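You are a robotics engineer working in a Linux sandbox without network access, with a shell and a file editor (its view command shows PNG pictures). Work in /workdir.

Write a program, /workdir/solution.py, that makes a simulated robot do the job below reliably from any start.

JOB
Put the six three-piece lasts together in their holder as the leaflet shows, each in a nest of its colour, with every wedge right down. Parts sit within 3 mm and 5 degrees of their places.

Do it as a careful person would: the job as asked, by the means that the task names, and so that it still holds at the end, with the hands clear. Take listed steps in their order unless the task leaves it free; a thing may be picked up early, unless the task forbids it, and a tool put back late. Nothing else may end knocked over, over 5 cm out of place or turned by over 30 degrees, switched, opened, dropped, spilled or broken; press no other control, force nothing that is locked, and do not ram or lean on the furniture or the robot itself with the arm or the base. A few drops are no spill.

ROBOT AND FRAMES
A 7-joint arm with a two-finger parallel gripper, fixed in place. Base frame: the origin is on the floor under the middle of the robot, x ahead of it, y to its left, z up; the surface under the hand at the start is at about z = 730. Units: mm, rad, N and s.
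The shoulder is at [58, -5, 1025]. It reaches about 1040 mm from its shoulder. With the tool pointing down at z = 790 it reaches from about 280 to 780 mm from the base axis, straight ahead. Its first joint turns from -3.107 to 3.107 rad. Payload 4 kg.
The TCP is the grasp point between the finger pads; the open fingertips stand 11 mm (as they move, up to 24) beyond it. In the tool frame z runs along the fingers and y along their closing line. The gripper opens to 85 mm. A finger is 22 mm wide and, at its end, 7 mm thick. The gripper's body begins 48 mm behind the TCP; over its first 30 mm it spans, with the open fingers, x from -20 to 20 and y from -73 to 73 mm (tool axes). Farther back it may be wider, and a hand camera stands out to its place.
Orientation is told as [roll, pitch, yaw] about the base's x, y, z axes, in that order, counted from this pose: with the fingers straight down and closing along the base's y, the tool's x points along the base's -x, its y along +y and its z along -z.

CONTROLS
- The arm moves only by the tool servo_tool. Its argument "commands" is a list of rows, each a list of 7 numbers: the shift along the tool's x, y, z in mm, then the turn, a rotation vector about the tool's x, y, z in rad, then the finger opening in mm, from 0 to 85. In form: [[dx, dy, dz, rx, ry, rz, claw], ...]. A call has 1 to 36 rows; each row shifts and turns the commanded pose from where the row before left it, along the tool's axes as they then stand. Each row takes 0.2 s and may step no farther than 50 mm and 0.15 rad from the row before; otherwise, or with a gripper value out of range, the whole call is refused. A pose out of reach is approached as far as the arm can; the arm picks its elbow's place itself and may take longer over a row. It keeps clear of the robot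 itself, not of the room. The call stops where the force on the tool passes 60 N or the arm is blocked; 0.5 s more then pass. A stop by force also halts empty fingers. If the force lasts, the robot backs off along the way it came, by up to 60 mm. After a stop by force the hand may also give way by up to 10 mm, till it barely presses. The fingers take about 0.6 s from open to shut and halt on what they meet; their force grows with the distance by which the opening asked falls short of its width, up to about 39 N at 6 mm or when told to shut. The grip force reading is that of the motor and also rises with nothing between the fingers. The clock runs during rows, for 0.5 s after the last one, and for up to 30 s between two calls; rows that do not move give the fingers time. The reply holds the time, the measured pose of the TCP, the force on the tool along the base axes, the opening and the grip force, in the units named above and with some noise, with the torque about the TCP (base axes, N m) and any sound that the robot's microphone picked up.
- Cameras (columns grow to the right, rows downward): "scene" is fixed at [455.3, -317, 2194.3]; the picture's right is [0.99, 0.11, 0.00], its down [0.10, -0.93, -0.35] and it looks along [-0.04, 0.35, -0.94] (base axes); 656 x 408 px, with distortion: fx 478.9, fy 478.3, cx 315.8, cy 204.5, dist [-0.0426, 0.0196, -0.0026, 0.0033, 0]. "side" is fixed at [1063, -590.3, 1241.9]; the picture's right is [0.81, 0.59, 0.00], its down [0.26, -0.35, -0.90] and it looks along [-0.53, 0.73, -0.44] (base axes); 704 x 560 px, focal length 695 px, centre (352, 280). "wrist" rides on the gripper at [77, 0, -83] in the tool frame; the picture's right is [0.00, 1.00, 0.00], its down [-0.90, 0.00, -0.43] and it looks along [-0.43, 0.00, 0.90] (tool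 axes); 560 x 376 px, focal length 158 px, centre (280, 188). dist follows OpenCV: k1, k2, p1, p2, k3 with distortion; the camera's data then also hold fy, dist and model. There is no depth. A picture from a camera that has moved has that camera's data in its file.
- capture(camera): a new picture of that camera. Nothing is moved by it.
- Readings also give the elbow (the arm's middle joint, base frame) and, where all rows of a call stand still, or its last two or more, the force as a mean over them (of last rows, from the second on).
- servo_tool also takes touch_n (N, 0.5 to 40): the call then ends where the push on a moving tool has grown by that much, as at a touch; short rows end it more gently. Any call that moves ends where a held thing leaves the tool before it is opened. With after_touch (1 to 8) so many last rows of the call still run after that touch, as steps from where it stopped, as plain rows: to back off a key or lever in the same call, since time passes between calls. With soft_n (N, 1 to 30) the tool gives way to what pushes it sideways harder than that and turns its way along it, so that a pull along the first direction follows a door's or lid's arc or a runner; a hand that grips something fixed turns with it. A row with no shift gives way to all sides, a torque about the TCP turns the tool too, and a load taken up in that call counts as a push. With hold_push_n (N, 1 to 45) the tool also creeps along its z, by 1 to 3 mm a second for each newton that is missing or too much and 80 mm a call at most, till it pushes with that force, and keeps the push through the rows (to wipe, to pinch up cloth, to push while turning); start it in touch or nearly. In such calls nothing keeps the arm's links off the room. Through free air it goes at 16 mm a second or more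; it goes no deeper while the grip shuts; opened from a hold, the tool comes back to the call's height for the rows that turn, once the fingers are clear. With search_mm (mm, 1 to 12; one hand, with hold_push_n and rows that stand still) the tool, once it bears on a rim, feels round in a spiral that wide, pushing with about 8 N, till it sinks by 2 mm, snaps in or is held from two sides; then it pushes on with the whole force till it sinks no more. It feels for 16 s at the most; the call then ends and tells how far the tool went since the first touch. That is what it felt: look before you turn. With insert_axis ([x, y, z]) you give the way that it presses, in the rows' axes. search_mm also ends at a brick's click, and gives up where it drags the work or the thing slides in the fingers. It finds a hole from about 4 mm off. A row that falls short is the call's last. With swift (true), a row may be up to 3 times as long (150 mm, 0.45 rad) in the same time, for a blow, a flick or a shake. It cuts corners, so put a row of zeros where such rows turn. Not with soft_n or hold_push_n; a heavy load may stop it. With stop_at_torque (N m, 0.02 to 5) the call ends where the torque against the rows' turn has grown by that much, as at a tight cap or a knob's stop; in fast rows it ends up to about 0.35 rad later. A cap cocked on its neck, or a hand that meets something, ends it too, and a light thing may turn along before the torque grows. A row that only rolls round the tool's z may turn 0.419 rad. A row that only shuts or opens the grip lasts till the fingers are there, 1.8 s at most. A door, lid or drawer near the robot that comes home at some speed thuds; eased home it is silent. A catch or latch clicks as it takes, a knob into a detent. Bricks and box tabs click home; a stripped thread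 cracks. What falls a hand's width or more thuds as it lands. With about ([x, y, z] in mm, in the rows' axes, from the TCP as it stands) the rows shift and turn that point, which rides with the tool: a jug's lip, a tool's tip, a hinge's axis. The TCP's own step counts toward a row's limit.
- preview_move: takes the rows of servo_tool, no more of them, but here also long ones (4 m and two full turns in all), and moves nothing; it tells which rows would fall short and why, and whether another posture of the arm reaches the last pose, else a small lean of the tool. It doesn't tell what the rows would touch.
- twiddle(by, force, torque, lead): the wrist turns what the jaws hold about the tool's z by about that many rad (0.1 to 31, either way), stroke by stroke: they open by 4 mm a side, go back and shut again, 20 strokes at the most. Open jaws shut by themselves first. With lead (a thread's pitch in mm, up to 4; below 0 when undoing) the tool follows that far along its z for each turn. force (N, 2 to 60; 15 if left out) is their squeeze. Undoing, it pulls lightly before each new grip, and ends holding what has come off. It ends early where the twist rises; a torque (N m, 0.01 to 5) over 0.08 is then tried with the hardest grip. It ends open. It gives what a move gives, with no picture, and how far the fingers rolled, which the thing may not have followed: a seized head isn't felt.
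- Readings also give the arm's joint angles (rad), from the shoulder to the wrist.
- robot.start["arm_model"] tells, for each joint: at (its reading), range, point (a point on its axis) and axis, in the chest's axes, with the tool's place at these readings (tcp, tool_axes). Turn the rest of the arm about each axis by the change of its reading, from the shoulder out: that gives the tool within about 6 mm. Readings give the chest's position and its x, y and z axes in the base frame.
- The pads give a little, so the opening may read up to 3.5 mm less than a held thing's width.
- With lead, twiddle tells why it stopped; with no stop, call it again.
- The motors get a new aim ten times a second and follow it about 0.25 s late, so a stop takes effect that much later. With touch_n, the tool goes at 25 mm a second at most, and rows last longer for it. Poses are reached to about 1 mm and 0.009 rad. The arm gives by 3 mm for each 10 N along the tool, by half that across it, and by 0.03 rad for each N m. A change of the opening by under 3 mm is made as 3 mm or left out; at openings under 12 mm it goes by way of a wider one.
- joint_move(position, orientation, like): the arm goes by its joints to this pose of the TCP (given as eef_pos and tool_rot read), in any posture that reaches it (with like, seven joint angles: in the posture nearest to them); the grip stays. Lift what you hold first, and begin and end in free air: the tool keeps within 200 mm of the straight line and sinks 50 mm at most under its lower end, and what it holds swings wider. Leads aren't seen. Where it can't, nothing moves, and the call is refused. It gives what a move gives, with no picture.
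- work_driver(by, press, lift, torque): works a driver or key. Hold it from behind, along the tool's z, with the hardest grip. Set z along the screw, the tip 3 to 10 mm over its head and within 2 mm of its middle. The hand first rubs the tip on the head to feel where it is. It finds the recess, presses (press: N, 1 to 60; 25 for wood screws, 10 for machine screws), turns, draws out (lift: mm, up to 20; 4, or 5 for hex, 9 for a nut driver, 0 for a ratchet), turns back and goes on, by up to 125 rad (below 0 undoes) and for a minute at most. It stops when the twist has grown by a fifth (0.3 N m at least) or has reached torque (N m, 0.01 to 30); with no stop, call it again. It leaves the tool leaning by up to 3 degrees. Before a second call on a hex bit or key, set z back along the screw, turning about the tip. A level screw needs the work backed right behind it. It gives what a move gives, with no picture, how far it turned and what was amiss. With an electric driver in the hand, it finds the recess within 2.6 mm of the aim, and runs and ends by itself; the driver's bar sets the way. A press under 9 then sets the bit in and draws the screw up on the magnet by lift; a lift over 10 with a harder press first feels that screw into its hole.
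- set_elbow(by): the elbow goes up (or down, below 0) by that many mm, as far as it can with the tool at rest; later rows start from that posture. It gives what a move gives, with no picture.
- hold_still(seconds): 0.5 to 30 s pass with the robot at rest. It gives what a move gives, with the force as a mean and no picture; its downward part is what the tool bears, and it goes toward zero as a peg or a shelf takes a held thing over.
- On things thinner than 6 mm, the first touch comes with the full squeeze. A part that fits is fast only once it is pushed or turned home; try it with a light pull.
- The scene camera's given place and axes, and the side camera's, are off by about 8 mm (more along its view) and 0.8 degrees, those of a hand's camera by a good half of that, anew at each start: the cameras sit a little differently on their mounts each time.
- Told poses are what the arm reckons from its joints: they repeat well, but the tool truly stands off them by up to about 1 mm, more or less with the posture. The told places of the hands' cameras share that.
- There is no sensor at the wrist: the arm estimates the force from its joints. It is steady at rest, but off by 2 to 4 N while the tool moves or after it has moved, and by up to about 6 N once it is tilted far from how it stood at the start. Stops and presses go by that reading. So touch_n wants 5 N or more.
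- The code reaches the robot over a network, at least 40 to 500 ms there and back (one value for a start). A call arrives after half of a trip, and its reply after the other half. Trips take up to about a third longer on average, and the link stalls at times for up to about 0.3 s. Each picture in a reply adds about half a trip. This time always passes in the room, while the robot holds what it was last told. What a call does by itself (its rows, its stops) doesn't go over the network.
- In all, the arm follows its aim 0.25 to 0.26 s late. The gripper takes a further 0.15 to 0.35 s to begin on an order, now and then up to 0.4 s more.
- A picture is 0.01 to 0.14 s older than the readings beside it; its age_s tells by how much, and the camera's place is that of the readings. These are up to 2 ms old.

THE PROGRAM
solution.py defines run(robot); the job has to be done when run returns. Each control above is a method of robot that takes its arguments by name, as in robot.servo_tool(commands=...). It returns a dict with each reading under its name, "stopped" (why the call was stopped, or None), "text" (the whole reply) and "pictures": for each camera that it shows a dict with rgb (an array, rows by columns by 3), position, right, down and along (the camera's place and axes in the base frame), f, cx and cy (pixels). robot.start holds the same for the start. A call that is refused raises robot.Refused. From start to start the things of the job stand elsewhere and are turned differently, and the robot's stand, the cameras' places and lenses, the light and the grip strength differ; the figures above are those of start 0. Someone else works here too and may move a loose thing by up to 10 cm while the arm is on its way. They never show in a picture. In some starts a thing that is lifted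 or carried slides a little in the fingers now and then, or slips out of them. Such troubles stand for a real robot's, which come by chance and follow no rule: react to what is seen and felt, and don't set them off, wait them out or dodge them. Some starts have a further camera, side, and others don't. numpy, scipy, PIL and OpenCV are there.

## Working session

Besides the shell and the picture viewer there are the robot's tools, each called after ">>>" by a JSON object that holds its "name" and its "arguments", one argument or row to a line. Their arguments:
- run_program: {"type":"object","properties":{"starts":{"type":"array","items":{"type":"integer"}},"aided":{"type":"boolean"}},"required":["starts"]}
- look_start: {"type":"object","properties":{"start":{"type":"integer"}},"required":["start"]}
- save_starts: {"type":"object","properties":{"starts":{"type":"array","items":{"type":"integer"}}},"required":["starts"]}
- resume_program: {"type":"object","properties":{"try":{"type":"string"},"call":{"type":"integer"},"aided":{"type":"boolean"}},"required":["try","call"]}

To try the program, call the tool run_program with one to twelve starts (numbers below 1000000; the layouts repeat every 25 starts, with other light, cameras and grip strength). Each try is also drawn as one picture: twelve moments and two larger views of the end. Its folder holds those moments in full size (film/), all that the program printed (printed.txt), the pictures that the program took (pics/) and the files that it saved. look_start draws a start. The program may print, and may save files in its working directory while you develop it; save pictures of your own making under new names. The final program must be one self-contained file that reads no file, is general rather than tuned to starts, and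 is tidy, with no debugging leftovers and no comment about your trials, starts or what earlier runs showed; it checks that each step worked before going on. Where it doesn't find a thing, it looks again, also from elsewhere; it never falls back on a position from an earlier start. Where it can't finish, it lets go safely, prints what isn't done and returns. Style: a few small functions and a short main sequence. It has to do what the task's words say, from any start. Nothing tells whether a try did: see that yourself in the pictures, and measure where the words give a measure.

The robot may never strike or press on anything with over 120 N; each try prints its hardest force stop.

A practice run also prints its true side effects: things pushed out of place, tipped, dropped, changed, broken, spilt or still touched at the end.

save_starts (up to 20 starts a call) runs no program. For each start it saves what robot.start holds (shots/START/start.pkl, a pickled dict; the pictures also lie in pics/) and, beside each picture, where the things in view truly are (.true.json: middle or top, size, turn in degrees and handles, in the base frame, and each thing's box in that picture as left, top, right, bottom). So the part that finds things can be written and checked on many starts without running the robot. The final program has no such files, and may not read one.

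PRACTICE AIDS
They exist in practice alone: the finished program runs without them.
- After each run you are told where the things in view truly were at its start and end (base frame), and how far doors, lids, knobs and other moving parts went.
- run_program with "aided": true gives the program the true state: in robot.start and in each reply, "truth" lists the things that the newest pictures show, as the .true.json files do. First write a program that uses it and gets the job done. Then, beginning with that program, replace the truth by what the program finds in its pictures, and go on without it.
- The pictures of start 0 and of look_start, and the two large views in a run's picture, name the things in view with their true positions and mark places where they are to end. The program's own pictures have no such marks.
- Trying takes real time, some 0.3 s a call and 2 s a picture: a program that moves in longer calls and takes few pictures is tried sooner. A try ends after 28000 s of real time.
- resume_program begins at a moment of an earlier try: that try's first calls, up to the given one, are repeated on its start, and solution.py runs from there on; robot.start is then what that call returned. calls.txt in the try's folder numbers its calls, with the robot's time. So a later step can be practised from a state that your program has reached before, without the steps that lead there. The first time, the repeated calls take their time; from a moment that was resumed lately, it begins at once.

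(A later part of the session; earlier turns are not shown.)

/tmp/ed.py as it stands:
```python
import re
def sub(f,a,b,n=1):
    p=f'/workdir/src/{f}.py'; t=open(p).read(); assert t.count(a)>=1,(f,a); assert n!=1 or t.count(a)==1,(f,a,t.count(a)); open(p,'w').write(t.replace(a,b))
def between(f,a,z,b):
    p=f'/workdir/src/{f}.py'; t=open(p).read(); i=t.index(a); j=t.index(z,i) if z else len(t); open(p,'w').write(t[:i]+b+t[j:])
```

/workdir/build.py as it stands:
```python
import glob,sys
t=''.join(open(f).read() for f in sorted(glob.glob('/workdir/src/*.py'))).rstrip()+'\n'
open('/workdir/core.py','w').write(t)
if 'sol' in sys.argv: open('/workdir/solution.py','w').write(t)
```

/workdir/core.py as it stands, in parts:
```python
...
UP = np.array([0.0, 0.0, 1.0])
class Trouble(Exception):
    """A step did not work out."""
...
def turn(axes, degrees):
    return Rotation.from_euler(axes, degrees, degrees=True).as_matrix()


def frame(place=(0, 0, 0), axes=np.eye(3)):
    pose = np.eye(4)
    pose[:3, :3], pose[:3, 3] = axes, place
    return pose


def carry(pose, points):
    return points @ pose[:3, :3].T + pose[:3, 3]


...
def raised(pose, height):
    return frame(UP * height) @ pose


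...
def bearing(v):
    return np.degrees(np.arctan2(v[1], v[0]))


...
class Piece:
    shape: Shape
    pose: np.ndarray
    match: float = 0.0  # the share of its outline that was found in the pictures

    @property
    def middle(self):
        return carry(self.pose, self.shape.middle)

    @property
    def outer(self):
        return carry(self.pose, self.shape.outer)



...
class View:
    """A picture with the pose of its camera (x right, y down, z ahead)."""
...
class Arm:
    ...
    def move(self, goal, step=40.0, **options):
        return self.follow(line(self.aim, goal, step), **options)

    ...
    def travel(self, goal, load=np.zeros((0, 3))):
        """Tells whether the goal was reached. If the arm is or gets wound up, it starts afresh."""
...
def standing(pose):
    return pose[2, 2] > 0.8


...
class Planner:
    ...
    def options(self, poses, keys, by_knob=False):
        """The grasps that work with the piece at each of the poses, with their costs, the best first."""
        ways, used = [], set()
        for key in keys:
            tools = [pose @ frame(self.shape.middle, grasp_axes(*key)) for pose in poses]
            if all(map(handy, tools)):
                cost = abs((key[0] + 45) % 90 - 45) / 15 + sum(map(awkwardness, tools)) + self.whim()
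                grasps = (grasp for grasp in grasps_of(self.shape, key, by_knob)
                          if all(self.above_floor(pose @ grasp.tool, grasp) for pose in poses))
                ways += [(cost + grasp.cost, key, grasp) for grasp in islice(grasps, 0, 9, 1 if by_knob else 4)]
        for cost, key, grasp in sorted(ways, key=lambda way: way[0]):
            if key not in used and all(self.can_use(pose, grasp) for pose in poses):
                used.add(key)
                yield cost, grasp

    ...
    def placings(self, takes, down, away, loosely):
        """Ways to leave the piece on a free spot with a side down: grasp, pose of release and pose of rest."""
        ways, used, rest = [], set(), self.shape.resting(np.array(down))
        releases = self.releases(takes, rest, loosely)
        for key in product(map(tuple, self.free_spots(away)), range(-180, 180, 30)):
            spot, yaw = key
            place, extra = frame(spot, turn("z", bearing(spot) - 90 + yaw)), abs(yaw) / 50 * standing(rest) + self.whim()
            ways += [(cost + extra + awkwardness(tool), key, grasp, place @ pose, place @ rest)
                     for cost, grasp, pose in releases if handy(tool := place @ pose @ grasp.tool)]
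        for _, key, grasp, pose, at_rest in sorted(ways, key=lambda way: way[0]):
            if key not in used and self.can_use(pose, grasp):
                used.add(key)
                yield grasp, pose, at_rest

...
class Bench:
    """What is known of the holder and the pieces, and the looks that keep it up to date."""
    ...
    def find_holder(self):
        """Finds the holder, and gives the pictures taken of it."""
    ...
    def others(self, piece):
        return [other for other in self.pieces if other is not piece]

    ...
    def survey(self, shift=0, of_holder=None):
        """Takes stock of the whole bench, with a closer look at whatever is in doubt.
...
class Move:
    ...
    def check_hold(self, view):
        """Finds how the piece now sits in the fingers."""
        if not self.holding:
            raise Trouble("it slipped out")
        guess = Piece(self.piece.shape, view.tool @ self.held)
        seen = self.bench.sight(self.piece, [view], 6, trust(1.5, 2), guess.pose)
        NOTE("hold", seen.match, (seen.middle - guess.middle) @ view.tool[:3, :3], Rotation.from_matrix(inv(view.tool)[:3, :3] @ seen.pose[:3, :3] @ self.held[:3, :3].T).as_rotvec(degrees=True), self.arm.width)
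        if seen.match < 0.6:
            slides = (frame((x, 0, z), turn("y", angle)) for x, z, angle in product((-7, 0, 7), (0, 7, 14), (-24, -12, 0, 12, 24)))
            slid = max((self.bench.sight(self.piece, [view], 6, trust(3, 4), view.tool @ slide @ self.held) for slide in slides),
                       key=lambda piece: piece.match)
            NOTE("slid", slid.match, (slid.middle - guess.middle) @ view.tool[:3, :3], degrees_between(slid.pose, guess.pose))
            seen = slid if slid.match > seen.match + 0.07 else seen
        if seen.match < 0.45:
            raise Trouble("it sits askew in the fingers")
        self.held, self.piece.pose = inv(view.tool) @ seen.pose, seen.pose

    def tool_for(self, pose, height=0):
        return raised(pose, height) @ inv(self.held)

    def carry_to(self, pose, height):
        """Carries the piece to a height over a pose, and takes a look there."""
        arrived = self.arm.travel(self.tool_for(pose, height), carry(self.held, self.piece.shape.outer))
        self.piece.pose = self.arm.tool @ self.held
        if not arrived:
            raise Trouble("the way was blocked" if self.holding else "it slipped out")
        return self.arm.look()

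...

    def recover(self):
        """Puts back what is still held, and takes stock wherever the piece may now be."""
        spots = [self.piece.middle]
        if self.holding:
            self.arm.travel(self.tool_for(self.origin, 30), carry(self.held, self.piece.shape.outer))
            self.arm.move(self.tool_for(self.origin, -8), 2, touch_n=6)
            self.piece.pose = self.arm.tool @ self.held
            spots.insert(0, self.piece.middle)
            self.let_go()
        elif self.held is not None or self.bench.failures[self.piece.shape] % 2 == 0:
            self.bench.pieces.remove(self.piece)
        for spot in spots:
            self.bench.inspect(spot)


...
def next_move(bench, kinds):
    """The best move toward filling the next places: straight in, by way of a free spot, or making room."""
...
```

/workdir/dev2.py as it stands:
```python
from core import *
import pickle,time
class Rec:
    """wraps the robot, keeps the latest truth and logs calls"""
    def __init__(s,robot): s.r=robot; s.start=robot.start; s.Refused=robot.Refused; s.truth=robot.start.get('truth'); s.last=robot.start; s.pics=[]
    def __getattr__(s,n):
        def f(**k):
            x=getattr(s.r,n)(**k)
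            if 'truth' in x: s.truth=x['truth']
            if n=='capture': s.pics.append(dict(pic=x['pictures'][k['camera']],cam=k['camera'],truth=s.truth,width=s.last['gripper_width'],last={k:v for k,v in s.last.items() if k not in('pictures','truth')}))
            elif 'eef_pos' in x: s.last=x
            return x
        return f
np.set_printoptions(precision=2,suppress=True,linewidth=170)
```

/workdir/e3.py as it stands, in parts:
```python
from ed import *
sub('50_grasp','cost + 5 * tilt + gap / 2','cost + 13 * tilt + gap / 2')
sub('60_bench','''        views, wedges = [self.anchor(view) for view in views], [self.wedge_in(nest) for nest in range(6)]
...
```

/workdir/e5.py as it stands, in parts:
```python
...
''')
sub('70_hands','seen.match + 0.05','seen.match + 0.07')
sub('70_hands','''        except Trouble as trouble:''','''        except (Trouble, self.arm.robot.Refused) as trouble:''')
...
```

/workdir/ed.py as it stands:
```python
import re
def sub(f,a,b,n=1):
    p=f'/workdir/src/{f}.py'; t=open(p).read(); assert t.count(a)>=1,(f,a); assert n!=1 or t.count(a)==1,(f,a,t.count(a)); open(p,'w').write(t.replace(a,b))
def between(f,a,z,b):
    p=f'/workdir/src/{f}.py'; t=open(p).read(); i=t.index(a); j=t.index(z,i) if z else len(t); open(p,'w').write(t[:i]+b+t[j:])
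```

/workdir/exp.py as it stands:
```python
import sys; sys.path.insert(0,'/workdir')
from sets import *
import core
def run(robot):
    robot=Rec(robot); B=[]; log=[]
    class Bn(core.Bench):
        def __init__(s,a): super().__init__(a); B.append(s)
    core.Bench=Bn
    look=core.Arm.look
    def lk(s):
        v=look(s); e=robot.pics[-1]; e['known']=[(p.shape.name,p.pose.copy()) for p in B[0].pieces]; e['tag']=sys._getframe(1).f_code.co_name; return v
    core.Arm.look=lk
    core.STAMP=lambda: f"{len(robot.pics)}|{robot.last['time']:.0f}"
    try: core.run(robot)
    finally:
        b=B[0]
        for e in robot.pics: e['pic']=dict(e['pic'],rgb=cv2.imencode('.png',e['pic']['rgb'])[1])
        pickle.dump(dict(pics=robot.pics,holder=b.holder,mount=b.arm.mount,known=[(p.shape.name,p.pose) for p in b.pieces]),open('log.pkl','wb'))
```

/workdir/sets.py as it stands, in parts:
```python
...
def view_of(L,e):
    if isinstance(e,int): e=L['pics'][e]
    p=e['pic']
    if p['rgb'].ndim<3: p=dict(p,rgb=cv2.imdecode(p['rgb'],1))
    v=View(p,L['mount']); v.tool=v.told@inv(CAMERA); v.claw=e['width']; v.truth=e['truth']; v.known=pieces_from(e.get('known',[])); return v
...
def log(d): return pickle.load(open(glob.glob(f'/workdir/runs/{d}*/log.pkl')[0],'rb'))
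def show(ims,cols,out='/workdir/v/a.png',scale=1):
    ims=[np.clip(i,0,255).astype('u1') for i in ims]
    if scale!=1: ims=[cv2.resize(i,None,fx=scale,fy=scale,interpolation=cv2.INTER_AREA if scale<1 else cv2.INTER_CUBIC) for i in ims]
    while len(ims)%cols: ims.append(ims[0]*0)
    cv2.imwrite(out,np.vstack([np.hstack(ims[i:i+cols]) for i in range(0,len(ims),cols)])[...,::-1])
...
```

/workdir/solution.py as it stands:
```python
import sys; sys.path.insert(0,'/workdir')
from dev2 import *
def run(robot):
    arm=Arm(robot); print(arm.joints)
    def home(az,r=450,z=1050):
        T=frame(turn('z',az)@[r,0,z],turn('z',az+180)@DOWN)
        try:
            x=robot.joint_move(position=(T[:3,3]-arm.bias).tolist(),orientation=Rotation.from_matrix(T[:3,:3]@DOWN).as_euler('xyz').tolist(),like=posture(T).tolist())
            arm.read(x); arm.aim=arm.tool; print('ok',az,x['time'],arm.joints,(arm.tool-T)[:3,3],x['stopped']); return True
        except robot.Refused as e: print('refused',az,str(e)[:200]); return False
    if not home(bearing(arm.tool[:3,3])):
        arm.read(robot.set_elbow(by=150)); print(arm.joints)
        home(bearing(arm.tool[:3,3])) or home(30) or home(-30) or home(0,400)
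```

```bash
cd /workdir && cat > t_grips.py <<'E'
import glob,re,sys,numpy as np
rows=[]
for d in sorted(sum([glob.glob(f'runs/{a}*/notes.txt') for a in sys.argv[1:]],[])):
    cur=None
    for l in open(d):
        w=l.split()
        if w[1]=='>>':
            m=re.search(r'>> (.*) nest (\S+) .* lean (\S+) (\S+) .* up (\S+) (\S+) c (\S+)',l); cur=dict(run=d.split('/')[1],at=w[0],name=m[1],nest=m[2],lean=float(m[3]),up=float(m[5]),c=float(m[7]),holds=[],end='',w=None); rows.append(cur)
        elif cur is None: continue
        elif w[1]=='grip': cur['w']=(float(w[2]),float(w[3]))
        elif w[1]=='hold':
            v=[float(x) for x in re.findall(r'-?\d+\.\d+',l)]; cur['holds'].append((v[0],np.linalg.norm(v[1:4]),np.linalg.norm(v[4:7]),v[7]))
        elif w[1]=='!!': cur['end']+=' '.join(w[2:])
        elif w[1]=='stop' and 'left the' in l: cur['end']+='[left]'
rows=[r for r in rows if r['w'] and r['run'] not in('019_start34','019_start36')]
print(len(rows))
for r in sorted(rows,key=lambda r:r['c']):
    rot=max([h[2] for h in r['holds']],default=0); dw=r['w'][0]-min([h[3] for h in r['holds']],default=r['w'][0])
    if r['c']>9.5 or 'left' in r['end'] or 'askew' in r['end'] or 'slipped' in r['end'] or dw>1 or r['w'][0]>60: print(f"{r['run']:12s} {r['at']:9s} {r['name']:17s} {r['nest']:4s} up{r['up']:5.2f} lean{r['lean']:3.0f} c{r['c']:5.1f} w{r['w'][0]:5.1f}/{r['w'][1]:5.1f} rot{rot:4.1f} dw{dw:4.1f} n{len(r['holds'])} {r['end']}")
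E
python3 t_grips.py 018 019
```

```text
270
018_start0   176|686   blue wedge        4    up 1.00 lean  1 c  0.5 w 14.9/ 13.6 rot 0.0 dw 0.0 n0 [left]it slipped out
019_start31  170|836   yellow wedge      3    up 1.00 lean  1 c  0.5 w 14.8/ 13.8 rot 1.1 dw 0.0 n1 [left]it slipped out
018_start18  142|670   green heel        None up 0.96 lean 12 c  1.1 w 44.1/ 44.1 rot 1.1 dw 0.0 n1 [left]the way was blocked
019_start28  85|390    yellow heel       3    up 1.00 lean  1 c  1.3 w 40.6/ 40.5 rot 1.4 dw 0.0 n1 [left]it slipped out
019_start28  142|730   yellow heel       3    up 1.00 lean  0 c  1.3 w 40.6/ 40.5 rot 2.6 dw 2.4 n1 it sits askew in the fingers[left]
018_start0   122|437   blue heel         5    up 1.00 lean  0 c  1.3 w 43.1/ 43.4 rot 0.4 dw 0.0 n1 [left]it slipped out
019_start31  96|419    blue heel         5    up 1.00 lean  0 c  1.3 w 43.3/ 43.4 rot 0.7 dw 0.0 n1 [left]it slipped out
018_start18  131|612   green heel        1    up 1.00 lean 19 c  1.9 w 37.4/ 37.9 rot 1.6 dw 0.0 n2 [left]the way was blocked
018_start18  116|524   yellow heel       2    up 1.00 lean  1 c  2.0 w 40.6/ 40.4 rot 1.1 dw 0.0 n1 [left]the way was blocked
019_start28  126|627   yellow heel       None up-0.46 lean  2 c  3.0 w 66.3/ 64.8 rot 1.2 dw 0.0 n3 
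019_start37  70|312    blue right toe    None up 1.00 lean  0 c  3.0 w 78.4/ 75.3 rot 0.0 dw 0.0 n0 [left]it slipped out[left]
018_start4   87|317    blue left toe     None up 1.00 lean 20 c  3.2 w 72.0/ 72.1 rot 0.7 dw 0.0 n3 
019_start4   78|361    blue left toe     None up 1.00 lean 21 c  3.2 w 72.0/ 72.1 rot 0.8 dw 0.0 n3 
018_start0   70|288    blue left toe     None up 1.00 lean  1 c  3.3 w 78.1/ 75.6 rot 3.6 dw 0.0 n3 
018_start4   97|376    blue right toe    None up 1.00 lean  5 c  3.3 w 78.4/ 75.2 rot 1.8 dw 0.0 n3 
018_start18  86|379    blue left toe     None up 1.00 lean 10 c  3.3 w 72.9/ 75.4 rot 2.8 dw 0.0 n3 
019_start18  111|468   blue left toe     None up 1.00 lean  9 c  3.3 w 72.9/ 75.4 rot 3.1 dw 0.0 n3 
019_start31  35|92     blue left toe     4    up 1.00 lean  1 c  3.6 w 53.4/ 53.2 rot 1.8 dw 0.0 n1 [left]it slipped out
018_start8   70|300    blue left toe     None up 1.00 lean 30 c  3.6 w 75.1/ 75.5 rot 0.5 dw 0.0 n3 
018_start0   60|230    yellow left toe   None up 1.00 lean 25 c  3.8 w 69.8/ 70.4 rot 3.5 dw 1.9 n3 
019_start28  55|238    green right toe   None up 1.00 lean 15 c  3.9 w 65.9/ 65.1 rot 3.5 dw 1.5 n3 
019_start4   88|423    blue right toe    None up 1.00 lean  5 c  3.9 w 78.4/ 75.2 rot 1.3 dw 0.0 n3 
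018_start8   50|179    green right toe   None up 1.00 lean 20 c  4.0 w 65.7/ 64.9 rot 1.1 dw 0.0 n3 
018_start2   65|271    yellow left toe   None up 0.98 lean 37 c  4.0 w 76.7/ 75.3 rot 1.3 dw 0.0 n3 
019_start18  179|862   blue right toe    None up 1.00 lean 10 c  4.3 w 77.6/ 75.2 rot 1.5 dw 0.4 n3 
019_start26  55|279    green left toe    None up 1.00 lean 20 c  4.7 w 66.0/ 65.4 rot 1.6 dw 0.0 n3 
018_start8   60|240    yellow left toe   None up 1.00 lean 60 c  4.8 w 64.4/ 64.2 rot 0.2 dw 0.0 n3 
019_start37  60|252    yellow left toe   None up 1.00 lean 35 c  5.3 w 71.3/ 70.9 rot 0.7 dw 0.0 n3 
019_start18  106|444   yellow left toe   2    up 1.00 lean  5 c  6.8 w 51.5/ 52.0 rot 4.0 dw 1.2 n3 
018_start16  68|276    yellow left toe   None up 0.98 lean 35 c  9.2 w 60.1/ 61.1 rot 0.9 dw 0.0 n3 
018_start18  66|258    green right toe   None up 1.00 lean 26 c  9.6 w 66.7/ 67.2 rot 1.3 dw 0.0 n3 
018_start0   45|146    blue right toe    5    up 1.00 lean 10 c  9.7 w 52.4/ 53.4 rot 1.0 dw 0.0 n3 
019_start37  76|358    blue right toe    5    up 1.00 lean 10 c  9.7 w 52.1/ 52.8 rot 1.3 dw 0.0 n3 
019_start26  150|818   green left toe    0    up 1.00 lean  5 c  9.7 w 46.5/ 47.2 rot 2.3 dw 0.0 n3 
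018_start18  51|170    blue right toe    5    up 1.00 lean 20 c 10.6 w 52.3/ 52.7 rot 2.0 dw 0.0 n3 
018_start8   40|124    blue right toe    5    up 1.00 lean 20 c 10.6 w 52.4/ 52.7 rot 1.5 dw 0.0 n3 
019_start18  184|896   blue right toe    5    up 1.00 lean 20 c 10.6 w 51.9/ 52.7 rot 1.1 dw 0.0 n3 
018_start18  44|141    blue right toe    5    up 1.00 lean 20 c 11.1 w 52.3/ 53.4 rot 1.1 dw 0.0 n2 [left]it slipped out[left]
019_start18  44|155    blue right toe    5    up 1.00 lean 20 c 11.1 w 52.3/ 53.4 rot 1.3 dw 0.0 n3 
018_start8   45|149    green left toe    0    up 0.99 lean  5 c 13.1 w 48.8/ 49.6 rot 1.1 dw 0.0 n3 
019_start18  59|248    green right toe   None up 1.00 lean 25 c 14.4 w 67.5/ 70.2 rot 0.0 dw 0.0 n0 [left]it slipped out[left]
019_start18  135|614   yellow right toe  None up-0.61 lean 33 c 15.4 w 43.3/ 47.5 rot 3.3 dw 0.8 n3 
```

```bash
cd /workdir && export OMP_NUM_THREADS=1; python3 - <<'E'
from sets import *
L=log('019_start18'); ims=[]
for k in (59,60,61,64,68,69):
    e=L['pics'][k]; print(k,e['tag'],e['width'],e['last']['finger_force'],e['last']['time']); ims.append(view_of(L,k).rgb)
L=log('019_start37')
for k in (69,70,71):
    e=L['pics'][k]; print(k,e['tag'],e['width'],e['last']['finger_force'],e['last']['time']); ims.append(view_of(L,k).rgb)
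show(ims,3,scale=.85)
E
cut -c1-190 runs/019_start37/notes.txt | awk -F'|' '$1>=70 && $1<=77' | head -14; cut -c1-190 runs/019_start28/notes.txt | awk -F'|' '$1>=142 && $1<=148' | head -14
```

```text
59 take 84.6 0.1 259.0
60 bring 20.7 21.2 268.3
61 look_at 17.6 22.0 271.2
64 look_at 17.2 21.6 279.1
68 look_at 16.4 21.6 293.3
69 look_at 0.0 18.1 298.0
69 confirm 66.0 0.2 311.7
70 take 85.2 0.1 333.8
71 bring 38.8 20.4 343.4
70|312 conf 0.89 [0.1 -0.5 0.0] 0.52
70|312 >> blue right toe nest None [358.9 441.5 759.8] lean 0.36 0.00 [609.8 -38.0] up 1.00 1.00 c 3.04
71|334 pre 0.68 [-0.1 -0.6 -0.8] 0.27 False
71|340 grip 78.40 75.32 [-0.8 -1.0 3.4]
71|343 stop stopped in row 3: the held thing left the tool; the commande [1.4 1.7 3.6] 0.45 [2.0 0.2 5.0] [1.4 0.9 0.8 1.5 -0.7 1.0 -1.4]
72|343 !! it slipped out
72|347 stop stopped in row 3: the held thing left the tool; the commande [49.4 -39.4 -2.3] 118.58 [-1.1 -0.8 -1.3] [1.4 0.8 0.8 1.5 -0.6 1.1 -1.5]
76|358 new 17 ((blue right toe 0.76 [341.3 429.3 759.8] 1.00))
76|358 >> blue right toe nest 5 [341.3 429.3 759.8] lean 10.25 10.01 [755.2 113.0] up 1.00 1.00 c 9.69
77|366 pre 0.84 [-0.6 -1.0 -0.6] 0.30 False
77|372 grip 52.10 52.83 [-0.1 -0.5 -0.5]
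142|730 new 17 ((yellow heel 0.67 [293.9 491.9 763.5] 1.00))
142|730 >> yellow heel nest 3 [293.9 491.9 763.5] lean 0.30 0.02 [603.9 266.8] up 1.00 1.00 c 1.29
143|735 pre 0.83 [-0.1 0.4 -0.0] 0.10 False
143|741 grip 40.60 40.46 [0.2 1.5 0.4]
144|742 hold 0.19 [-0.2 -0.7 4.0] [0.9 2.4 -0.0] 38.20
144|742 slid 0.39 [0.5 -0.9 -0.2] 25.62
144|742 !! it sits askew in the fingers
144|746 stop stopped in row 1: the held thing left the tool; the commande [-0.3 0.6 14.3] 0.52 [1.4 0.1 0.6] [0.9 0.8 -0.4 1.4 0.3 0.9 0.2]
148|766 lost yellow heel 0.04 [294.3 492.8 756.0]
148|766 new 17 ((yellow heel 0.66 [292.8 445.7 760.8] -0.20))
```

View /workdir/v/a.png

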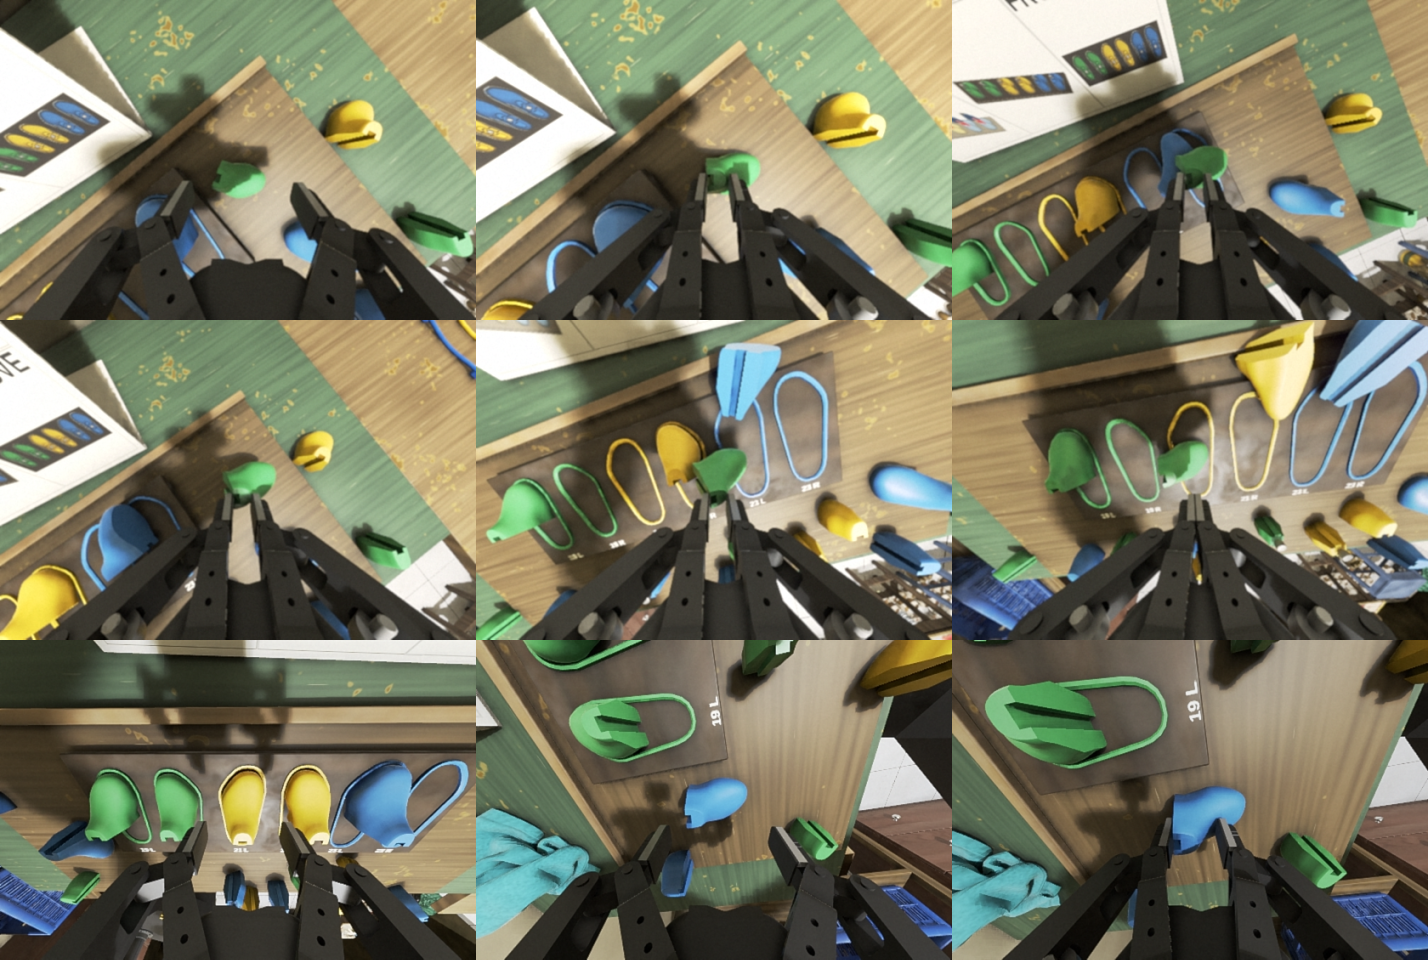

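```bash
cd /workdir && cat > e8.py <<'E'
from ed import *
between('70_hands','    @property\n    def holding','        guess = Piece','''    def check_grip(self):
        if self.arm.width < 0.6 * self.grasp.width:
            raise Trouble("it slipped")

    def check_hold(self, view):
        """Finds how the piece now sits in the fingers."""
        self.check_grip()
''')
sub('70_hands','''        if not arrived:
            raise Trouble("the way was blocked" if self.holding else "it slipped out")
''','''        self.check_grip()
        if not arrived:
            raise Trouble("the way was blocked")
''')
sub('70_hands','''        if not self.holding:
            raise Trouble("it slipped out")
        return self.piece''','''        self.check_grip()
        return self.piece''')
between('70_hands','    def recover','            self.piece.pose = self.arm.tool @ self.held\n            spots','''    def recover(self):
        """Puts back what is still held, which may now hang lower, and takes stock wherever the piece may be."""
        spots = [self.piece.middle]
        if self.held is not None and self.arm.width > 5:
            back, load = self.tool_for(self.origin, -5), carry(self.held, self.piece.shape.outer)
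            if norm((back - self.arm.aim)[:2, 3]) > 5:
                self.arm.travel(raised(back, 60), np.r_[load, load + [0, 0, 45]])
            self.arm.move(back, 2, touch_n=6)
''')
sub('50_grasp','ways += [(cost + grasp.cost, key, grasp)','ways += [(cost + grasp.cost + grasp.cost ** 2 / 12, key, grasp)')
sub('50_grasp','''            place, extra = frame(spot, turn("z", bearing(spot) - 90 + yaw)), abs(yaw) / 50 * standing(rest) + self.whim()
''','''            place, room = frame(spot, turn("z", bearing(spot) - 90 + yaw)), self.others.query(spot + UP * 25)[0]
            extra = abs(yaw) / 50 * standing(rest) + loosely * max(110 - room, 0) / 5 + self.whim()
''')
E
python3 e8.py && python3 build.py && cp exp.py solution.py && export OMP_NUM_THREADS=1 OPENBLAS_NUM_THREADS=1 && (python3 t_plan.py 0 1 2 3 4 5 6 7 8 9 10 11 12 > /tmp/a.txt 2>&1 & python3 t_plan.py 13 14 15 16 17 18 19 20 21 22 23 24 > /tmp/b.txt 2>&1; wait); cat /tmp/a.txt /tmp/b.txt | cut -c1-150
```

```text
0 (19, 3, 25, [('wedge', 5)], [], 35)
1 (19, 3, 20, [('wedge', 5)], [], 33)
2 (17, 1, 30, [('wedge', 5)], [], 9)
3 (20, 4, 40, [('wedge', 5)], [], 38)
4 (21, 5, 40, [('wedge', 5)], [], 32)
5 (17, 3, 40, [('wedge', 5)], [], 6)
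6 (18, 2, 45, [('wedge', 5)], [], 14)
7 (16, 0, 15, [('wedge', 5)], [], 3)
8 (20, 4, 65, [('wedge', 5)], [], 16)
9 (17, 1, 40, [('wedge', 4)], [], 5)
10 (16, 1, 30, [('wedge', 5)], [], 4)
11 (18, 2, 35, [('wedge', 5)], [], 5)
12 (18, 2, 35, [('wedge', 5)], [], 4)
13 (20, 4, 25, [('wedge', 5)], [], 52)
14 (19, 3, 30, [('wedge', 5)], [], 34)
15 (19, 3, 40, [('wedge', 5)], [], 11)
16 (19, 3, 45, [('wedge', 5)], [], 13)
17 (18, 2, 30, [('wedge', 5)], [], 5)
18 (21, 5, 40, [('wedge', 5)], [], 49)
19 (20, 4, 35, [('wedge', 5)], [], 12)
20 (18, 2, 30, [('wedge', 5)], [], 5)
21 (20, 4, 45, [('wedge', 5)], [], 14)
22 (18, 2, 20, [('wedge', 5)], [], 6)
23 (18, 3, 45, [('wedge', 5)], [], 4)
24 (18, 2, 45, [('wedge', 5)], [], 4)
```

>>> {"name": "run_program", "arguments": {
  "starts": [31,34,36,38,39,40,42,44],
  "aided": true
}}

```text
start 31: the program ran to its end; ended at 857 s after 520 calls; force stops 0; side effects: none; picture: runs/021_start31/film.png
truly, at the start (base frame, mm): left last toe middle [90.0, 552.0, 760.0], turned 25.0 degrees; last heel middle [987.0, 48.0, 756.0], turned -69.0 degrees; last wedge middle [530.0, 219.0, 772.0], turned -45.0 degrees; right last toe middle [831.0, 181.0, 765.0], turned -47.0 degrees; last heel middle [262.0, 602.0, 765.0], turned 89.0 degrees; last wedge middle [375.0, 396.0, 772.0], turned 86.0 degrees; left last toe middle [780.0, -47.0, 767.0], turned -114.0 degrees; last heel middle [268.0, 352.0, 767.0], turned 98.0 degrees; last wedge middle [389.0, 257.0, 774.0], turned -6.0 degrees; right last toe middle [229.0, 450.0, 767.0], turned -51.0 degrees; last heel middle [563.0, 39.0, 767.0], turned -175.0 degrees; last wedge middle [552.0, 149.0, 774.0], turned 69.0 degrees; left last toe middle [706.0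, 24.0, 769.0], turned -79.0 degrees; last heel middle [194.0, 738.0, 760.0], turned -139.0 degrees; last wedge middle [460.0, 198.0, 776.0], turned -41.0 degrees; right last toe middle [396.0, 638.0, 769.0], turned -42.0 degrees
truly, at the end (base frame, mm): left last toe middle [457.0, 544.0, 781.0], turned -46.0 degrees; last heel middle [407.0, 497.0, 781.0], turned -46.0 degrees; last wedge middle [427.0, 515.0, 788.0], turned -46.0 degrees; right last toe middle [514.0, 486.0, 781.0], turned -44.0 degrees; last heel middle [468.0, 438.0, 781.0], turned -43.0 degrees; last wedge middle [486.0, 457.0, 788.0], turned 137.0 degrees; left last toe middle [575.0, 428.0, 783.0], turned -45.0 degrees; last heel middle [521.0, 376.0, 784.0], turned -46.0 degrees; last wedge middle [603.0, 338.0, 790.0], turned -45.0 degrees; right last toe middle [633.0, 370.0, 783.0], turned -44.0 degrees; last heel middle [583.0, 317.0, 783.0], turned -45.0 degrees; last wedge middle [542.0, 397.0, 791.0], turned 134.0 degrees; left last toe middle [694.0, 311.0, 785.0], turned -46.0 degrees; last heel middle [639.0, 258.0, 785.0], turned -46.0 degrees; last wedge middle [720.0, 220.0, 792.0], turned -45.0 degrees; right last toe middle [752.0, 254.0, 785.0], turned -45.0 degrees
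The yellow heel was not moved as planned: it sits askew in the fingers.
All six lasts are in their nests.

start 34: the program ran to its end; ended at 808 s after 476 calls; force stops 0; side effects: none; picture: runs/021_start34/film.png
truly, at the start (base frame, mm): left last toe middle [142.0, 661.0, 756.0], turned -127.0 degrees; last heel middle [736.0, -91.0, 765.0], turned -131.0 degrees; last wedge middle [507.0, 167.0, 772.0], turned 48.0 degrees; right last toe middle [811.0, -13.0, 765.0], turned -143.0 degrees; last heel middle [268.0, 627.0, 765.0], turned -138.0 degrees; last wedge middle [308.0, 371.0, 772.0], turned 149.0 degrees; left last toe middle [779.0, 101.0, 767.0], turned 25.0 degrees; last heel middle [219.0, 328.0, 767.0], turned 5.0 degrees; last wedge middle [368.0, 188.0, 774.0], turned -105.0 degrees; right last toe middle [227.0, 484.0, 767.0], turned -161.0 degrees; last heel middle [558.0, 16.0, 767.0], turned 117.0 degrees; last wedge middle [548.0, 131.0, 774.0], turned -48.0 degrees; left last toe middle [921.0, 1.0, 760.0], turned -34.0 degrees; last heel middle [221.0, 739.0, 760.0], turned 148.0 degrees; last wedge middle [424.0, 163.0, 776.0], turned -41.0 degrees; right last toe middle [361.0, 603.0, 769.0], turned -42.0 degrees
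truly, at the end (base frame, mm): left last toe middle [421.0, 509.0, 781.0], turned -46.0 degrees; last heel middle [433.0, 403.0, 781.0], turned -45.0 degrees; last wedge middle [452.0, 422.0, 788.0], turned 136.0 degrees; right last toe middle [479.0, 451.0, 781.0], turned -44.0 degrees; last heel middle [374.0, 462.0, 781.0], turned -45.0 degrees; last wedge middle [392.0, 481.0, 788.0], turned 135.0 degrees; left last toe middle [540.0, 392.0, 783.0], turned -45.0 degrees; last heel middle [548.0, 283.0, 783.0], turned -44.0 degrees; last wedge middle [509.0, 362.0, 790.0], turned -45.0 degrees; right last toe middle [598.0, 334.0, 783.0], turned -44.0 degrees; last heel middle [489.0, 341.0, 783.0], turned -45.0 degrees; last wedge middle [569.0, 303.0, 790.0], turned -44.0 degrees; left last toe middle [659.0, 276.0, 785.0], turned -45.0 degrees; last heel middle [604.0, 223.0, 785.0], turned -46.0 degrees; last wedge middle [626.0, 244.0, 792.0], turned -45.0 degrees; right last toe middle [716.0, 219.0, 785.0], turned -46.0 degrees
All six lasts are in their nests.

start 36: the program ran to its end; ended at 907 s after 574 calls; force stops 0; side effects: none; picture: runs/021_start36/film.png
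truly, at the start (base frame, mm): left last toe middle [284.0, 677.0, 765.0], turned 53.0 degrees; last heel middle [769.0, -168.0, 756.0], turned 19.0 degrees; last wedge middle [484.0, 189.0, 772.0], turned 78.0 degrees; right last toe middle [794.0, 100.0, 765.0], turned 176.0 degrees; last heel middle [62.0, 476.0, 765.0], turned 30.0 degrees; last wedge middle [314.0, 378.0, 772.0], turned -100.0 degrees; left last toe middle [892.0, 39.0, 765.0], turned 17.0 degrees; last heel middle [266.0, 293.0, 767.0], turned -160.0 degrees; last wedge middle [368.0, 219.0, 774.0], turned -50.0 degrees; right last toe middle [274.0, 516.0, 767.0], turned -40.0 degrees; last heel middle [554.0, 7.0, 767.0], turned 49.0 degrees; last wedge middle [548.0, 131.0, 774.0], turned -48.0 degrees; left last toe middle [821.0, -40.0, 765.0], turned -32.0 degrees; last heel middle [162.0, 462.0, 769.0], turned -145.0 degrees; last wedge middle [424.0, 163.0, 776.0], turned -41.0 degrees; right last toe middle [201.0, 592.0, 769.0], turned 45.0 degrees
truly, at the end (base frame, mm): left last toe middle [422.0, 509.0, 781.0], turned -45.0 degrees; last heel middle [372.0, 461.0, 781.0], turned -46.0 degrees; last wedge middle [392.0, 480.0, 788.0], turned 134.0 degrees; right last toe middle [479.0, 450.0, 781.0], turned -45.0 degrees; last heel middle [431.0, 401.0, 781.0], turned -45.0 degrees; last wedge middle [451.0, 420.0, 788.0], turned -45.0 degrees; left last toe middle [540.0, 392.0, 783.0], turned -44.0 degrees; last heel middle [548.0, 284.0, 783.0], turned -46.0 degrees; last wedge middle [509.0, 362.0, 790.0], turned -44.0 degrees; right last toe middle [598.0, 335.0, 783.0], turned -45.0 degrees; last heel middle [490.0, 341.0, 783.0], turned -43.0 degrees; last wedge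 middle [568.0, 304.0, 790.0], turned -46.0 degrees; left last toe middle [659.0, 276.0, 785.0], turned -46.0 degrees; last heel middle [663.0, 164.0, 785.0], turned -44.0 degrees; last wedge middle [625.0, 244.0, 792.0], turned -47.0 degrees; right last toe middle [716.0, 220.0, 785.0], turned -45.0 degrees
The green left toe was not moved as planned: it slipped.
The yellow left toe was not moved as planned: it slipped.
The blue left toe was not moved as planned: it slipped.
All six lasts are in their nests.

start 38: the program ran to its end; ended at 936 s after 554 calls; force stops 0; side effects: none; picture: runs/021_start38/film.png
truly, at the start (base frame, mm): left last toe middle [310.0, 648.0, 765.0], turned -177.0 degrees; last heel middle [785.0, -101.0, 765.0], turned 173.0 degrees; last wedge middle [530.0, 148.0, 772.0], turned -45.0 degrees; right last toe middle [882.0, -135.0, 756.0], turned -117.0 degrees; last heel middle [177.0, 572.0, 756.0], turned 78.0 degrees; last wedge middle [337.0, 292.0, 772.0], turned -167.0 degrees; left last toe middle [871.0, -10.0, 767.0], turned -30.0 degrees; last heel middle [256.0, 267.0, 767.0], turned -22.0 degrees; last wedge middle [403.0, 184.0, 774.0], turned -50.0 degrees; right last toe middle [134.0, 451.0, 767.0], turned -180.0 degrees; last heel middle [715.0, -184.0, 767.0], turned 48.0 degrees; last wedge middle [583.0, 95.0, 774.0], turned -48.0 degrees; left last toe middle [744.0, 21.0, 769.0], turned -46.0 degrees; last heel middle [171.0, 360.0, 769.0], turned -37.0 degrees; last wedge middle [474.0, 114.0, 776.0], turned -69.0 degrees; right last toe middle [396.0, 567.0, 769.0], turned -42.0 degrees
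truly, at the end (base frame, mm): left last toe middle [457.0, 474.0, 781.0], turned -46.0 degrees; last heel middle [409.0, 427.0, 781.0], turned -46.0 degrees; last wedge middle [487.0, 386.0, 788.0], turned -43.0 degrees; right last toe middle [514.0, 416.0, 781.0], turned -45.0 degrees; last heel middle [469.0, 366.0, 781.0], turned -43.0 degrees; last wedge middle [427.0, 446.0, 788.0], turned 134.0 degrees; left last toe middle [576.0, 357.0, 783.0], turned -44.0 degrees; last heel middle [584.0, 248.0, 783.0], turned -45.0 degrees; last wedge middle [545.0, 325.0, 790.0], turned -46.0 degrees; right last toe middle [633.0, 299.0, 783.0], turned -45.0 degrees; last heel middle [524.0, 305.0, 783.0], turned -45.0 degrees; last wedge middle [603.0, 268.0, 790.0], turned -46.0 degrees; left last toe middle [695.0, 241.0, 785.0], turned -47.0 degrees; last heel middle [639.0, 188.0, 785.0], turned -46.0 degrees; last wedge middle [721.0, 150.0, 792.0], turned -45.0 degrees; right last toe middle [752.0, 184.0, 785.0], turned -44.0 degrees
The blue left toe was not moved as planned: it is not seen where it was set down.
The yellow right toe was not moved as planned: it is not seen where it was set down.
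All six lasts are in their nests.

start 39: the program did not end by itself; ended at 95 s after 71 calls; force stops 0; side effects: none; picture: runs/021_start39/film.png
truly, at the start (base frame, mm): left last toe middle [715.0, 309.0, 765.0], turned -87.0 degrees; last heel middle [687.0, -606.0, 756.0], turned -44.0 degrees; last wedge middle [495.0, -194.0, 772.0], turned 179.0 degrees; right last toe middle [715.0, -409.0, 765.0], turned -92.0 degrees; last heel middle [586.0, 326.0, 765.0], turned -85.0 degrees; last wedge middle [553.0, 72.0, 772.0], turned -156.0 degrees; left last toe middle [558.0, -419.0, 767.0], turned -163.0 degrees; last heel middle [423.0, 41.0, 767.0], turned -124.0 degrees; last wedge middle [465.0, -55.0, 774.0], turned -95.0 degrees; right last toe middle [538.0, 225.0, 767.0], turned 6.0 degrees; last heel middle [496.0, -325.0, 767.0], turned -88.0 degrees; last wedge middle [510.0, -266.0, 774.0], turned -129.0 degrees; left last toe middle [580.0, -610.0, 760.0], turned 76.0 degrees; last heel middle [498.0, 320.0, 769.0], turned -68.0 degrees; last wedge middle [433.0, -164.0, 776.0], turned 70.0 degrees; right last toe middle [652.0, 218.0, 769.0], turned 77.0 degrees
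truly, at the end (base frame, mm): left last toe middle [715.0, 309.0, 765.0], turned -87.0 degrees; last heel middle [687.0, -606.0, 756.0], turned -44.0 degrees; last wedge middle [495.0, -194.0, 772.0], turned 179.0 degrees; right last toe middle [715.0, -409.0, 765.0], turned -92.0 degrees; last heel middle [586.0, 326.0, 765.0], turned -85.0 degrees; last wedge middle [553.0, 72.0, 772.0], turned -156.0 degrees; left last toe middle [558.0, -419.0, 767.0], turned -163.0 degrees; last heel middle [423.0, 41.0, 767.0], turned -124.0 degrees; last wedge middle [465.0, -55.0, 774.0], turned -95.0 degrees; right last toe middle [538.0, 225.0, 767.0], turned 6.0 degrees; last heel middle [496.0, -325.0, 767.0], turned -88.0 degrees; last wedge middle [510.0, -266.0, 774.0], turned -129.0 degrees; left last toe middle [580.0, -610.0, 760.0], turned 76.0 degrees; last heel middle [498.0, 320.0, 769.0], turned -68.0 degrees; last wedge middle [433.0, -164.0, 776.0], turned 70.0 degrees; right last toe middle [652.0, 218.0, 769.0], turned 77.0 degrees

start 40: the program ran to its end; ended at 795 s after 527 calls; force stops 0; side effects: none; picture: runs/021_start40/film.png
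truly, at the start (base frame, mm): left last toe middle [249.0, 628.0, 756.0], turned 25.0 degrees; last heel middle [871.0, -177.0, 756.0], turned -165.0 degrees; last wedge middle [571.0, 131.0, 772.0], turned -15.0 degrees; right last toe middle [866.0, 75.0, 765.0], turned -47.0 degrees; last heel middle [315.0, 559.0, 765.0], turned 54.0 degrees; last wedge middle [429.0, 273.0, 772.0], turned -155.0 degrees; left last toe middle [964.0, -39.0, 763.0], turned 105.0 degrees; last heel middle [319.0, 280.0, 767.0], turned 7.0 degrees; last wedge middle [438.0, 148.0, 774.0], turned -50.0 degrees; right last toe middle [330.0, 444.0, 767.0], turned -53.0 degrees; last heel middle [661.0, 15.0, 767.0], turned -90.0 degrees; last wedge middle [633.0, 80.0, 774.0], turned 128.0 degrees; left last toe middle [703.0, -83.0, 769.0], turned 21.0 degrees; last heel middle [263.0, 374.0, 769.0], turned -30.0 degrees; last wedge middle [467.0, 86.0, 776.0], turned -26.0 degrees; right last toe middle [417.0, 571.0, 769.0], turned -147.0 degrees
truly, at the end (base frame, mm): left last toe middle [492.0, 438.0, 781.0], turned -45.0 degrees; last heel middle [445.0, 391.0, 781.0], turned -45.0 degrees; last wedge middle [463.0, 410.0, 788.0], turned -45.0 degrees; right last toe middle [550.0, 380.0, 781.0], turned -44.0 degrees; last heel middle [502.0, 331.0, 781.0], turned -46.0 degrees; last wedge middle [521.0, 350.0, 788.0], turned 133.0 degrees; left last toe middle [611.0, 321.0, 783.0], turned -44.0 degrees; last heel middle [617.0, 212.0, 783.0], turned -46.0 degrees; last wedge middle [580.0, 290.0, 790.0], turned -44.0 degrees; right last toe middle [669.0, 264.0, 783.0], turned -45.0 degrees; last heel middle [559.0, 269.0, 783.0], turned -44.0 degrees; last wedge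 middle [638.0, 232.0, 790.0], turned 134.0 degrees; left last toe middle [730.0, 205.0, 785.0], turned -47.0 degrees; last heel middle [674.0, 152.0, 785.0], turned -46.0 degrees; last wedge middle [756.0, 115.0, 792.0], turned -44.0 degrees; right last toe middle [788.0, 149.0, 785.0], turned -43.0 degrees
All six lasts are in their nests.

start 42: the program ran to its end; ended at 996 s after 640 calls; force stops 0; side effects: none; picture: runs/021_start42/film.png
truly, at the start (base frame, mm): left last toe middle [322.0, 548.0, 765.0], turned -42.0 degrees; last heel middle [752.0, -168.0, 765.0], turned 37.0 degrees; last wedge middle [549.0, 68.0, 772.0], turned -154.0 degrees; right last toe middle [848.0, 10.0, 765.0], turned -15.0 degrees; last heel middle [176.0, 539.0, 756.0], turned -95.0 degrees; last wedge middle [347.0, 247.0, 772.0], turned 133.0 degrees; left last toe middle [926.0, -76.0, 764.0], turned 22.0 degrees; last heel middle [284.0, 303.0, 767.0], turned -90.0 degrees; last wedge middle [414.0, 110.0, 774.0], turned 176.0 degrees; right last toe middle [232.0, 631.0, 758.0], turned -63.0 degrees; last heel middle [555.0, -56.0, 767.0], turned -115.0 degrees; last wedge middle [583.0, 25.0, 774.0], turned -48.0 degrees; left last toe middle [744.0, -49.0, 769.0], turned -46.0 degrees; last heel middle [178.0, 382.0, 769.0], turned -28.0 degrees; last wedge middle [460.0, 57.0, 776.0], turned -41.0 degrees; right last toe middle [396.0, 497.0, 769.0], turned -42.0 degrees
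truly, at the end (base frame, mm): left last toe middle [457.0, 403.0, 781.0], turned -46.0 degrees; last heel middle [468.0, 296.0, 781.0], turned -44.0 degrees; last wedge middle [427.0, 375.0, 788.0], turned -46.0 degrees; right last toe middle [514.0, 345.0, 781.0], turned -43.0 degrees; last heel middle [408.0, 356.0, 781.0], turned -46.0 degrees; last wedge middle [487.0, 315.0, 788.0], turned 137.0 degrees; left last toe middle [575.0, 287.0, 783.0], turned -44.0 degrees; last heel middle [582.0, 176.0, 783.0], turned -44.0 degrees; last wedge middle [602.0, 196.0, 790.0], turned 135.0 degrees; right last toe middle [633.0, 228.0, 783.0], turned -45.0 degrees; last heel middle [524.0, 237.0, 783.0], turned -44.0 degrees; last wedge middle [544.0, 257.0, 790.0], turned -44.0 degrees; left last toe middle [695.0, 170.0, 785.0], turned -45.0 degrees; last heel middle [640.0, 117.0, 785.0], turned -45.0 degrees; last wedge middle [720.0, 78.0, 792.0], turned -44.0 degrees; right last toe middle [752.0, 112.0, 785.0], turned -44.0 degrees
The blue left toe was not moved as planned: it sits askew in the fingers.
The blue left toe was not moved as planned: it sits askew in the fingers.
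The yellow heel was not moved as planned: it slipped.
The blue wedge was not moved as planned: it slipped.
The green wedge was not moved as planned: it slipped.
All six lasts are in their nests.

start 44: the program ran to its end; ended at 1004 s after 544 calls; force stops 0; side effects: none; picture: runs/021_start44/film.png
truly, at the start (base frame, mm): left last toe middle [172.0, 383.0, 765.0], turned 80.0 degrees; last heel middle [834.0, -180.0, 765.0], turned 70.0 degrees; last wedge middle [601.0, 78.0, 772.0], turned -45.0 degrees; right last toe middle [901.0, 40.0, 765.0], turned -47.0 degrees; last heel middle [346.0, 630.0, 756.0], turned 20.0 degrees; last wedge middle [410.0, 214.0, 772.0], turned -172.0 degrees; left last toe middle [935.0, -104.0, 767.0], turned 149.0 degrees; last heel middle [292.0, 266.0, 767.0], turned 142.0 degrees; last wedge middle [448.0, 92.0, 774.0], turned -71.0 degrees; right last toe middle [316.0, 410.0, 767.0], turned -2.0 degrees; last heel middle [688.0, -116.0, 767.0], turned -4.0 degrees; last wedge middle [687.0, 16.0, 774.0], turned -179.0 degrees; left last toe middle [815.0, -49.0, 769.0], turned -46.0 degrees; last heel middle [207.0, 529.0, 760.0], turned -10.0 degrees; last wedge middle [522.0, 34.0, 776.0], turned -142.0 degrees; right last toe middle [467.0, 497.0, 769.0], turned -42.0 degrees
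truly, at the end (base frame, mm): left last toe middle [527.0, 403.0, 781.0], turned -46.0 degrees; last heel middle [479.0, 355.0, 781.0], turned -43.0 degrees; last wedge middle [497.0, 374.0, 788.0], turned -43.0 degrees; right last toe middle [585.0, 345.0, 781.0], turned -45.0 degrees; last heel middle [539.0, 297.0, 781.0], turned -45.0 degrees; last wedge middle [557.0, 316.0, 788.0], turned 135.0 degrees; left last toe middle [646.0, 285.0, 783.0], turned -47.0 degrees; last heel middle [593.0, 235.0, 783.0], turned -46.0 degrees; last wedge middle [614.0, 255.0, 790.0], turned -46.0 degrees; right last toe middle [704.0, 229.0, 783.0], turned -44.0 degrees; last heel middle [654.0, 176.0, 783.0], turned -45.0 degrees; last wedge middle [673.0, 196.0, 790.0], turned 135.0 degrees; left last toe middle [765.0, 170.0, 785.0], turned -46.0 degrees; last heel middle [769.0, 57.0, 785.0], turned -46.0 degrees; last wedge middle [732.0, 139.0, 792.0], turned -46.0 degrees; right last toe middle [822.0, 111.0, 785.0], turned -46.0 degrees
All six lasts are in their nests.
```

```bash
cd /workdir; ls -la runs/021_start39; tail -20 runs/021_start39/printed.txt; tail -3 runs/021_start39/calls.txt; cat runs/021_start39/notes.txt; ls runs/021_start39/pics | wc -l; free -m; dmesg 2>/dev/null | tail -5; du -sh runs; df -h . | tail -1
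```

```text
total 1732
drwxr-xr-x  4 agent agent    4096 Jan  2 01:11 .
drwxr-xr-x 55 agent agent    4096 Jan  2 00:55 ..
-rw-r--r--  1 agent agent    1374 Jan  1  1970 calls.txt
drwxr-xr-x  2 agent agent    4096 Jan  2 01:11 film
-rw-r--r--  1 agent agent 1743499 Jan  1  1970 film.png
-rw-r--r--  1 agent agent      42 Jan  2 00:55 notes.txt
drwxr-xr-x  2 agent agent    4096 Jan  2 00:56 pics
-rw-r--r--  1 agent agent       0 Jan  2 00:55 printed.txt
-rw-r--r--  1 agent agent     804 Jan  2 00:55 solution.py
69 93.2 s capture
70 94.9 s servo_tool
71 95.1 s capture
0|0 unwind [0.5 0.5 -0.2 1.3 0.1 1.4 2.5]
76
               total        used        free      shared  buff/cache   available
Mem:            3984         300        3761          13          93        3684
Swap:              0           0           0
5.8G	runs
/dev/vda        252G  7.3G   74G   9% /
```

```bash
cd /workdir && ls runs/021_start39/pics | head -8; cat runs/021_start39/pics/$(ls runs/021_start39/pics | grep json | tail -1); cat > t_replay.py <<'E'
from sets import *
import json,sys,resource,faulthandler,core
faulthandler.dump_traceback_later(200,exit=True)
def pics_of(d):
    out=[]
    for f in sorted(glob.glob(f'/workdir/runs/{d}/pics/*wrist*.json')):
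        if 'true' in f: continue
        j=json.load(open(f)); j['rgb']=cv2.imread(f[:-5]+'.png')[...,::-1]; out.append(j)
    return out
P=pics_of(sys.argv[1]); print(len(P),[k for k in P[0]])
class A:
    mount=np.eye(4); k=len(P)-36
    def travel(s,t): pass
    def look(s):
        s.k+=1; v=View(P[s.k],s.mount); v.tool,v.claw=v.told@inv(CAMERA),85; return v
b=Bench(A()); t=time.time()
def rep(x): print(x,'%.0fs'%(time.time()-t),resource.getrusage(0).ru_maxrss//1000,'MB',flush=True)
vs=b.find_holder(); rep('holder')
b.survey(of_holder=vs); rep('survey'); print([(p.shape.name,round(p.match,2)) for p in b.pieces])
m=next_move(b,KINDS[:1]); rep(m and m.piece.shape.name)
E
export OMP_NUM_THREADS=1 OPENBLAS_NUM_THREADS=1; python3 t_replay.py 021_start39 2>&1 | tail -20 | cut -c1-700
```

```text
000_scene.json
000_scene.png
000_side.json
000_side.png
000_wrist.json
000_wrist.png
004_wrist.json
004_wrist.png
{"position": [455.9, 449.0, 946.7], "right": [0.7492, -0.6625, 0.0006], "down": [-0.5983, -0.6762, 0.4298], "along": [-0.2843, -0.3223, -0.9029], "f": 157.9, "cx": 280.0, "cy": 188.0, "age_s": 0.046}36 ['position', 'right', 'down', 'along', 'f', 'cx', 'cy', 'age_s', 'rgb']
holder 5s 205 MB
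survey 68s 581 MB
[('green right toe', np.float64(0.69)), ('green left toe', np.float64(0.62)), ('green heel', np.float64(0.69)), ('green heel', np.float64(0.65)), ('green wedge', np.float64(0.61)), ('green wedge', np.float64(0.58)), ('yellow right toe', np.float64(0.66)), ('yellow left toe', np.float64(0.69)), ('yellow heel', np.float64(0.66)), ('yellow heel', np.float64(0.66)), ('yellow wedge', np.float64(0.61)), ('yellow wedge', np.float64(0.64)), ('blue left toe', np.float64(0.73)), ('blue right toe', np.float64(0.71)), ('blue heel', np.float64(0.67)), ('blue heel', np.float64(0.6)), ('blue wedge', np.float64(0.63)), ('blue wedge', np.float64(0.56))]
yellow right toe 70s 581 MB
```

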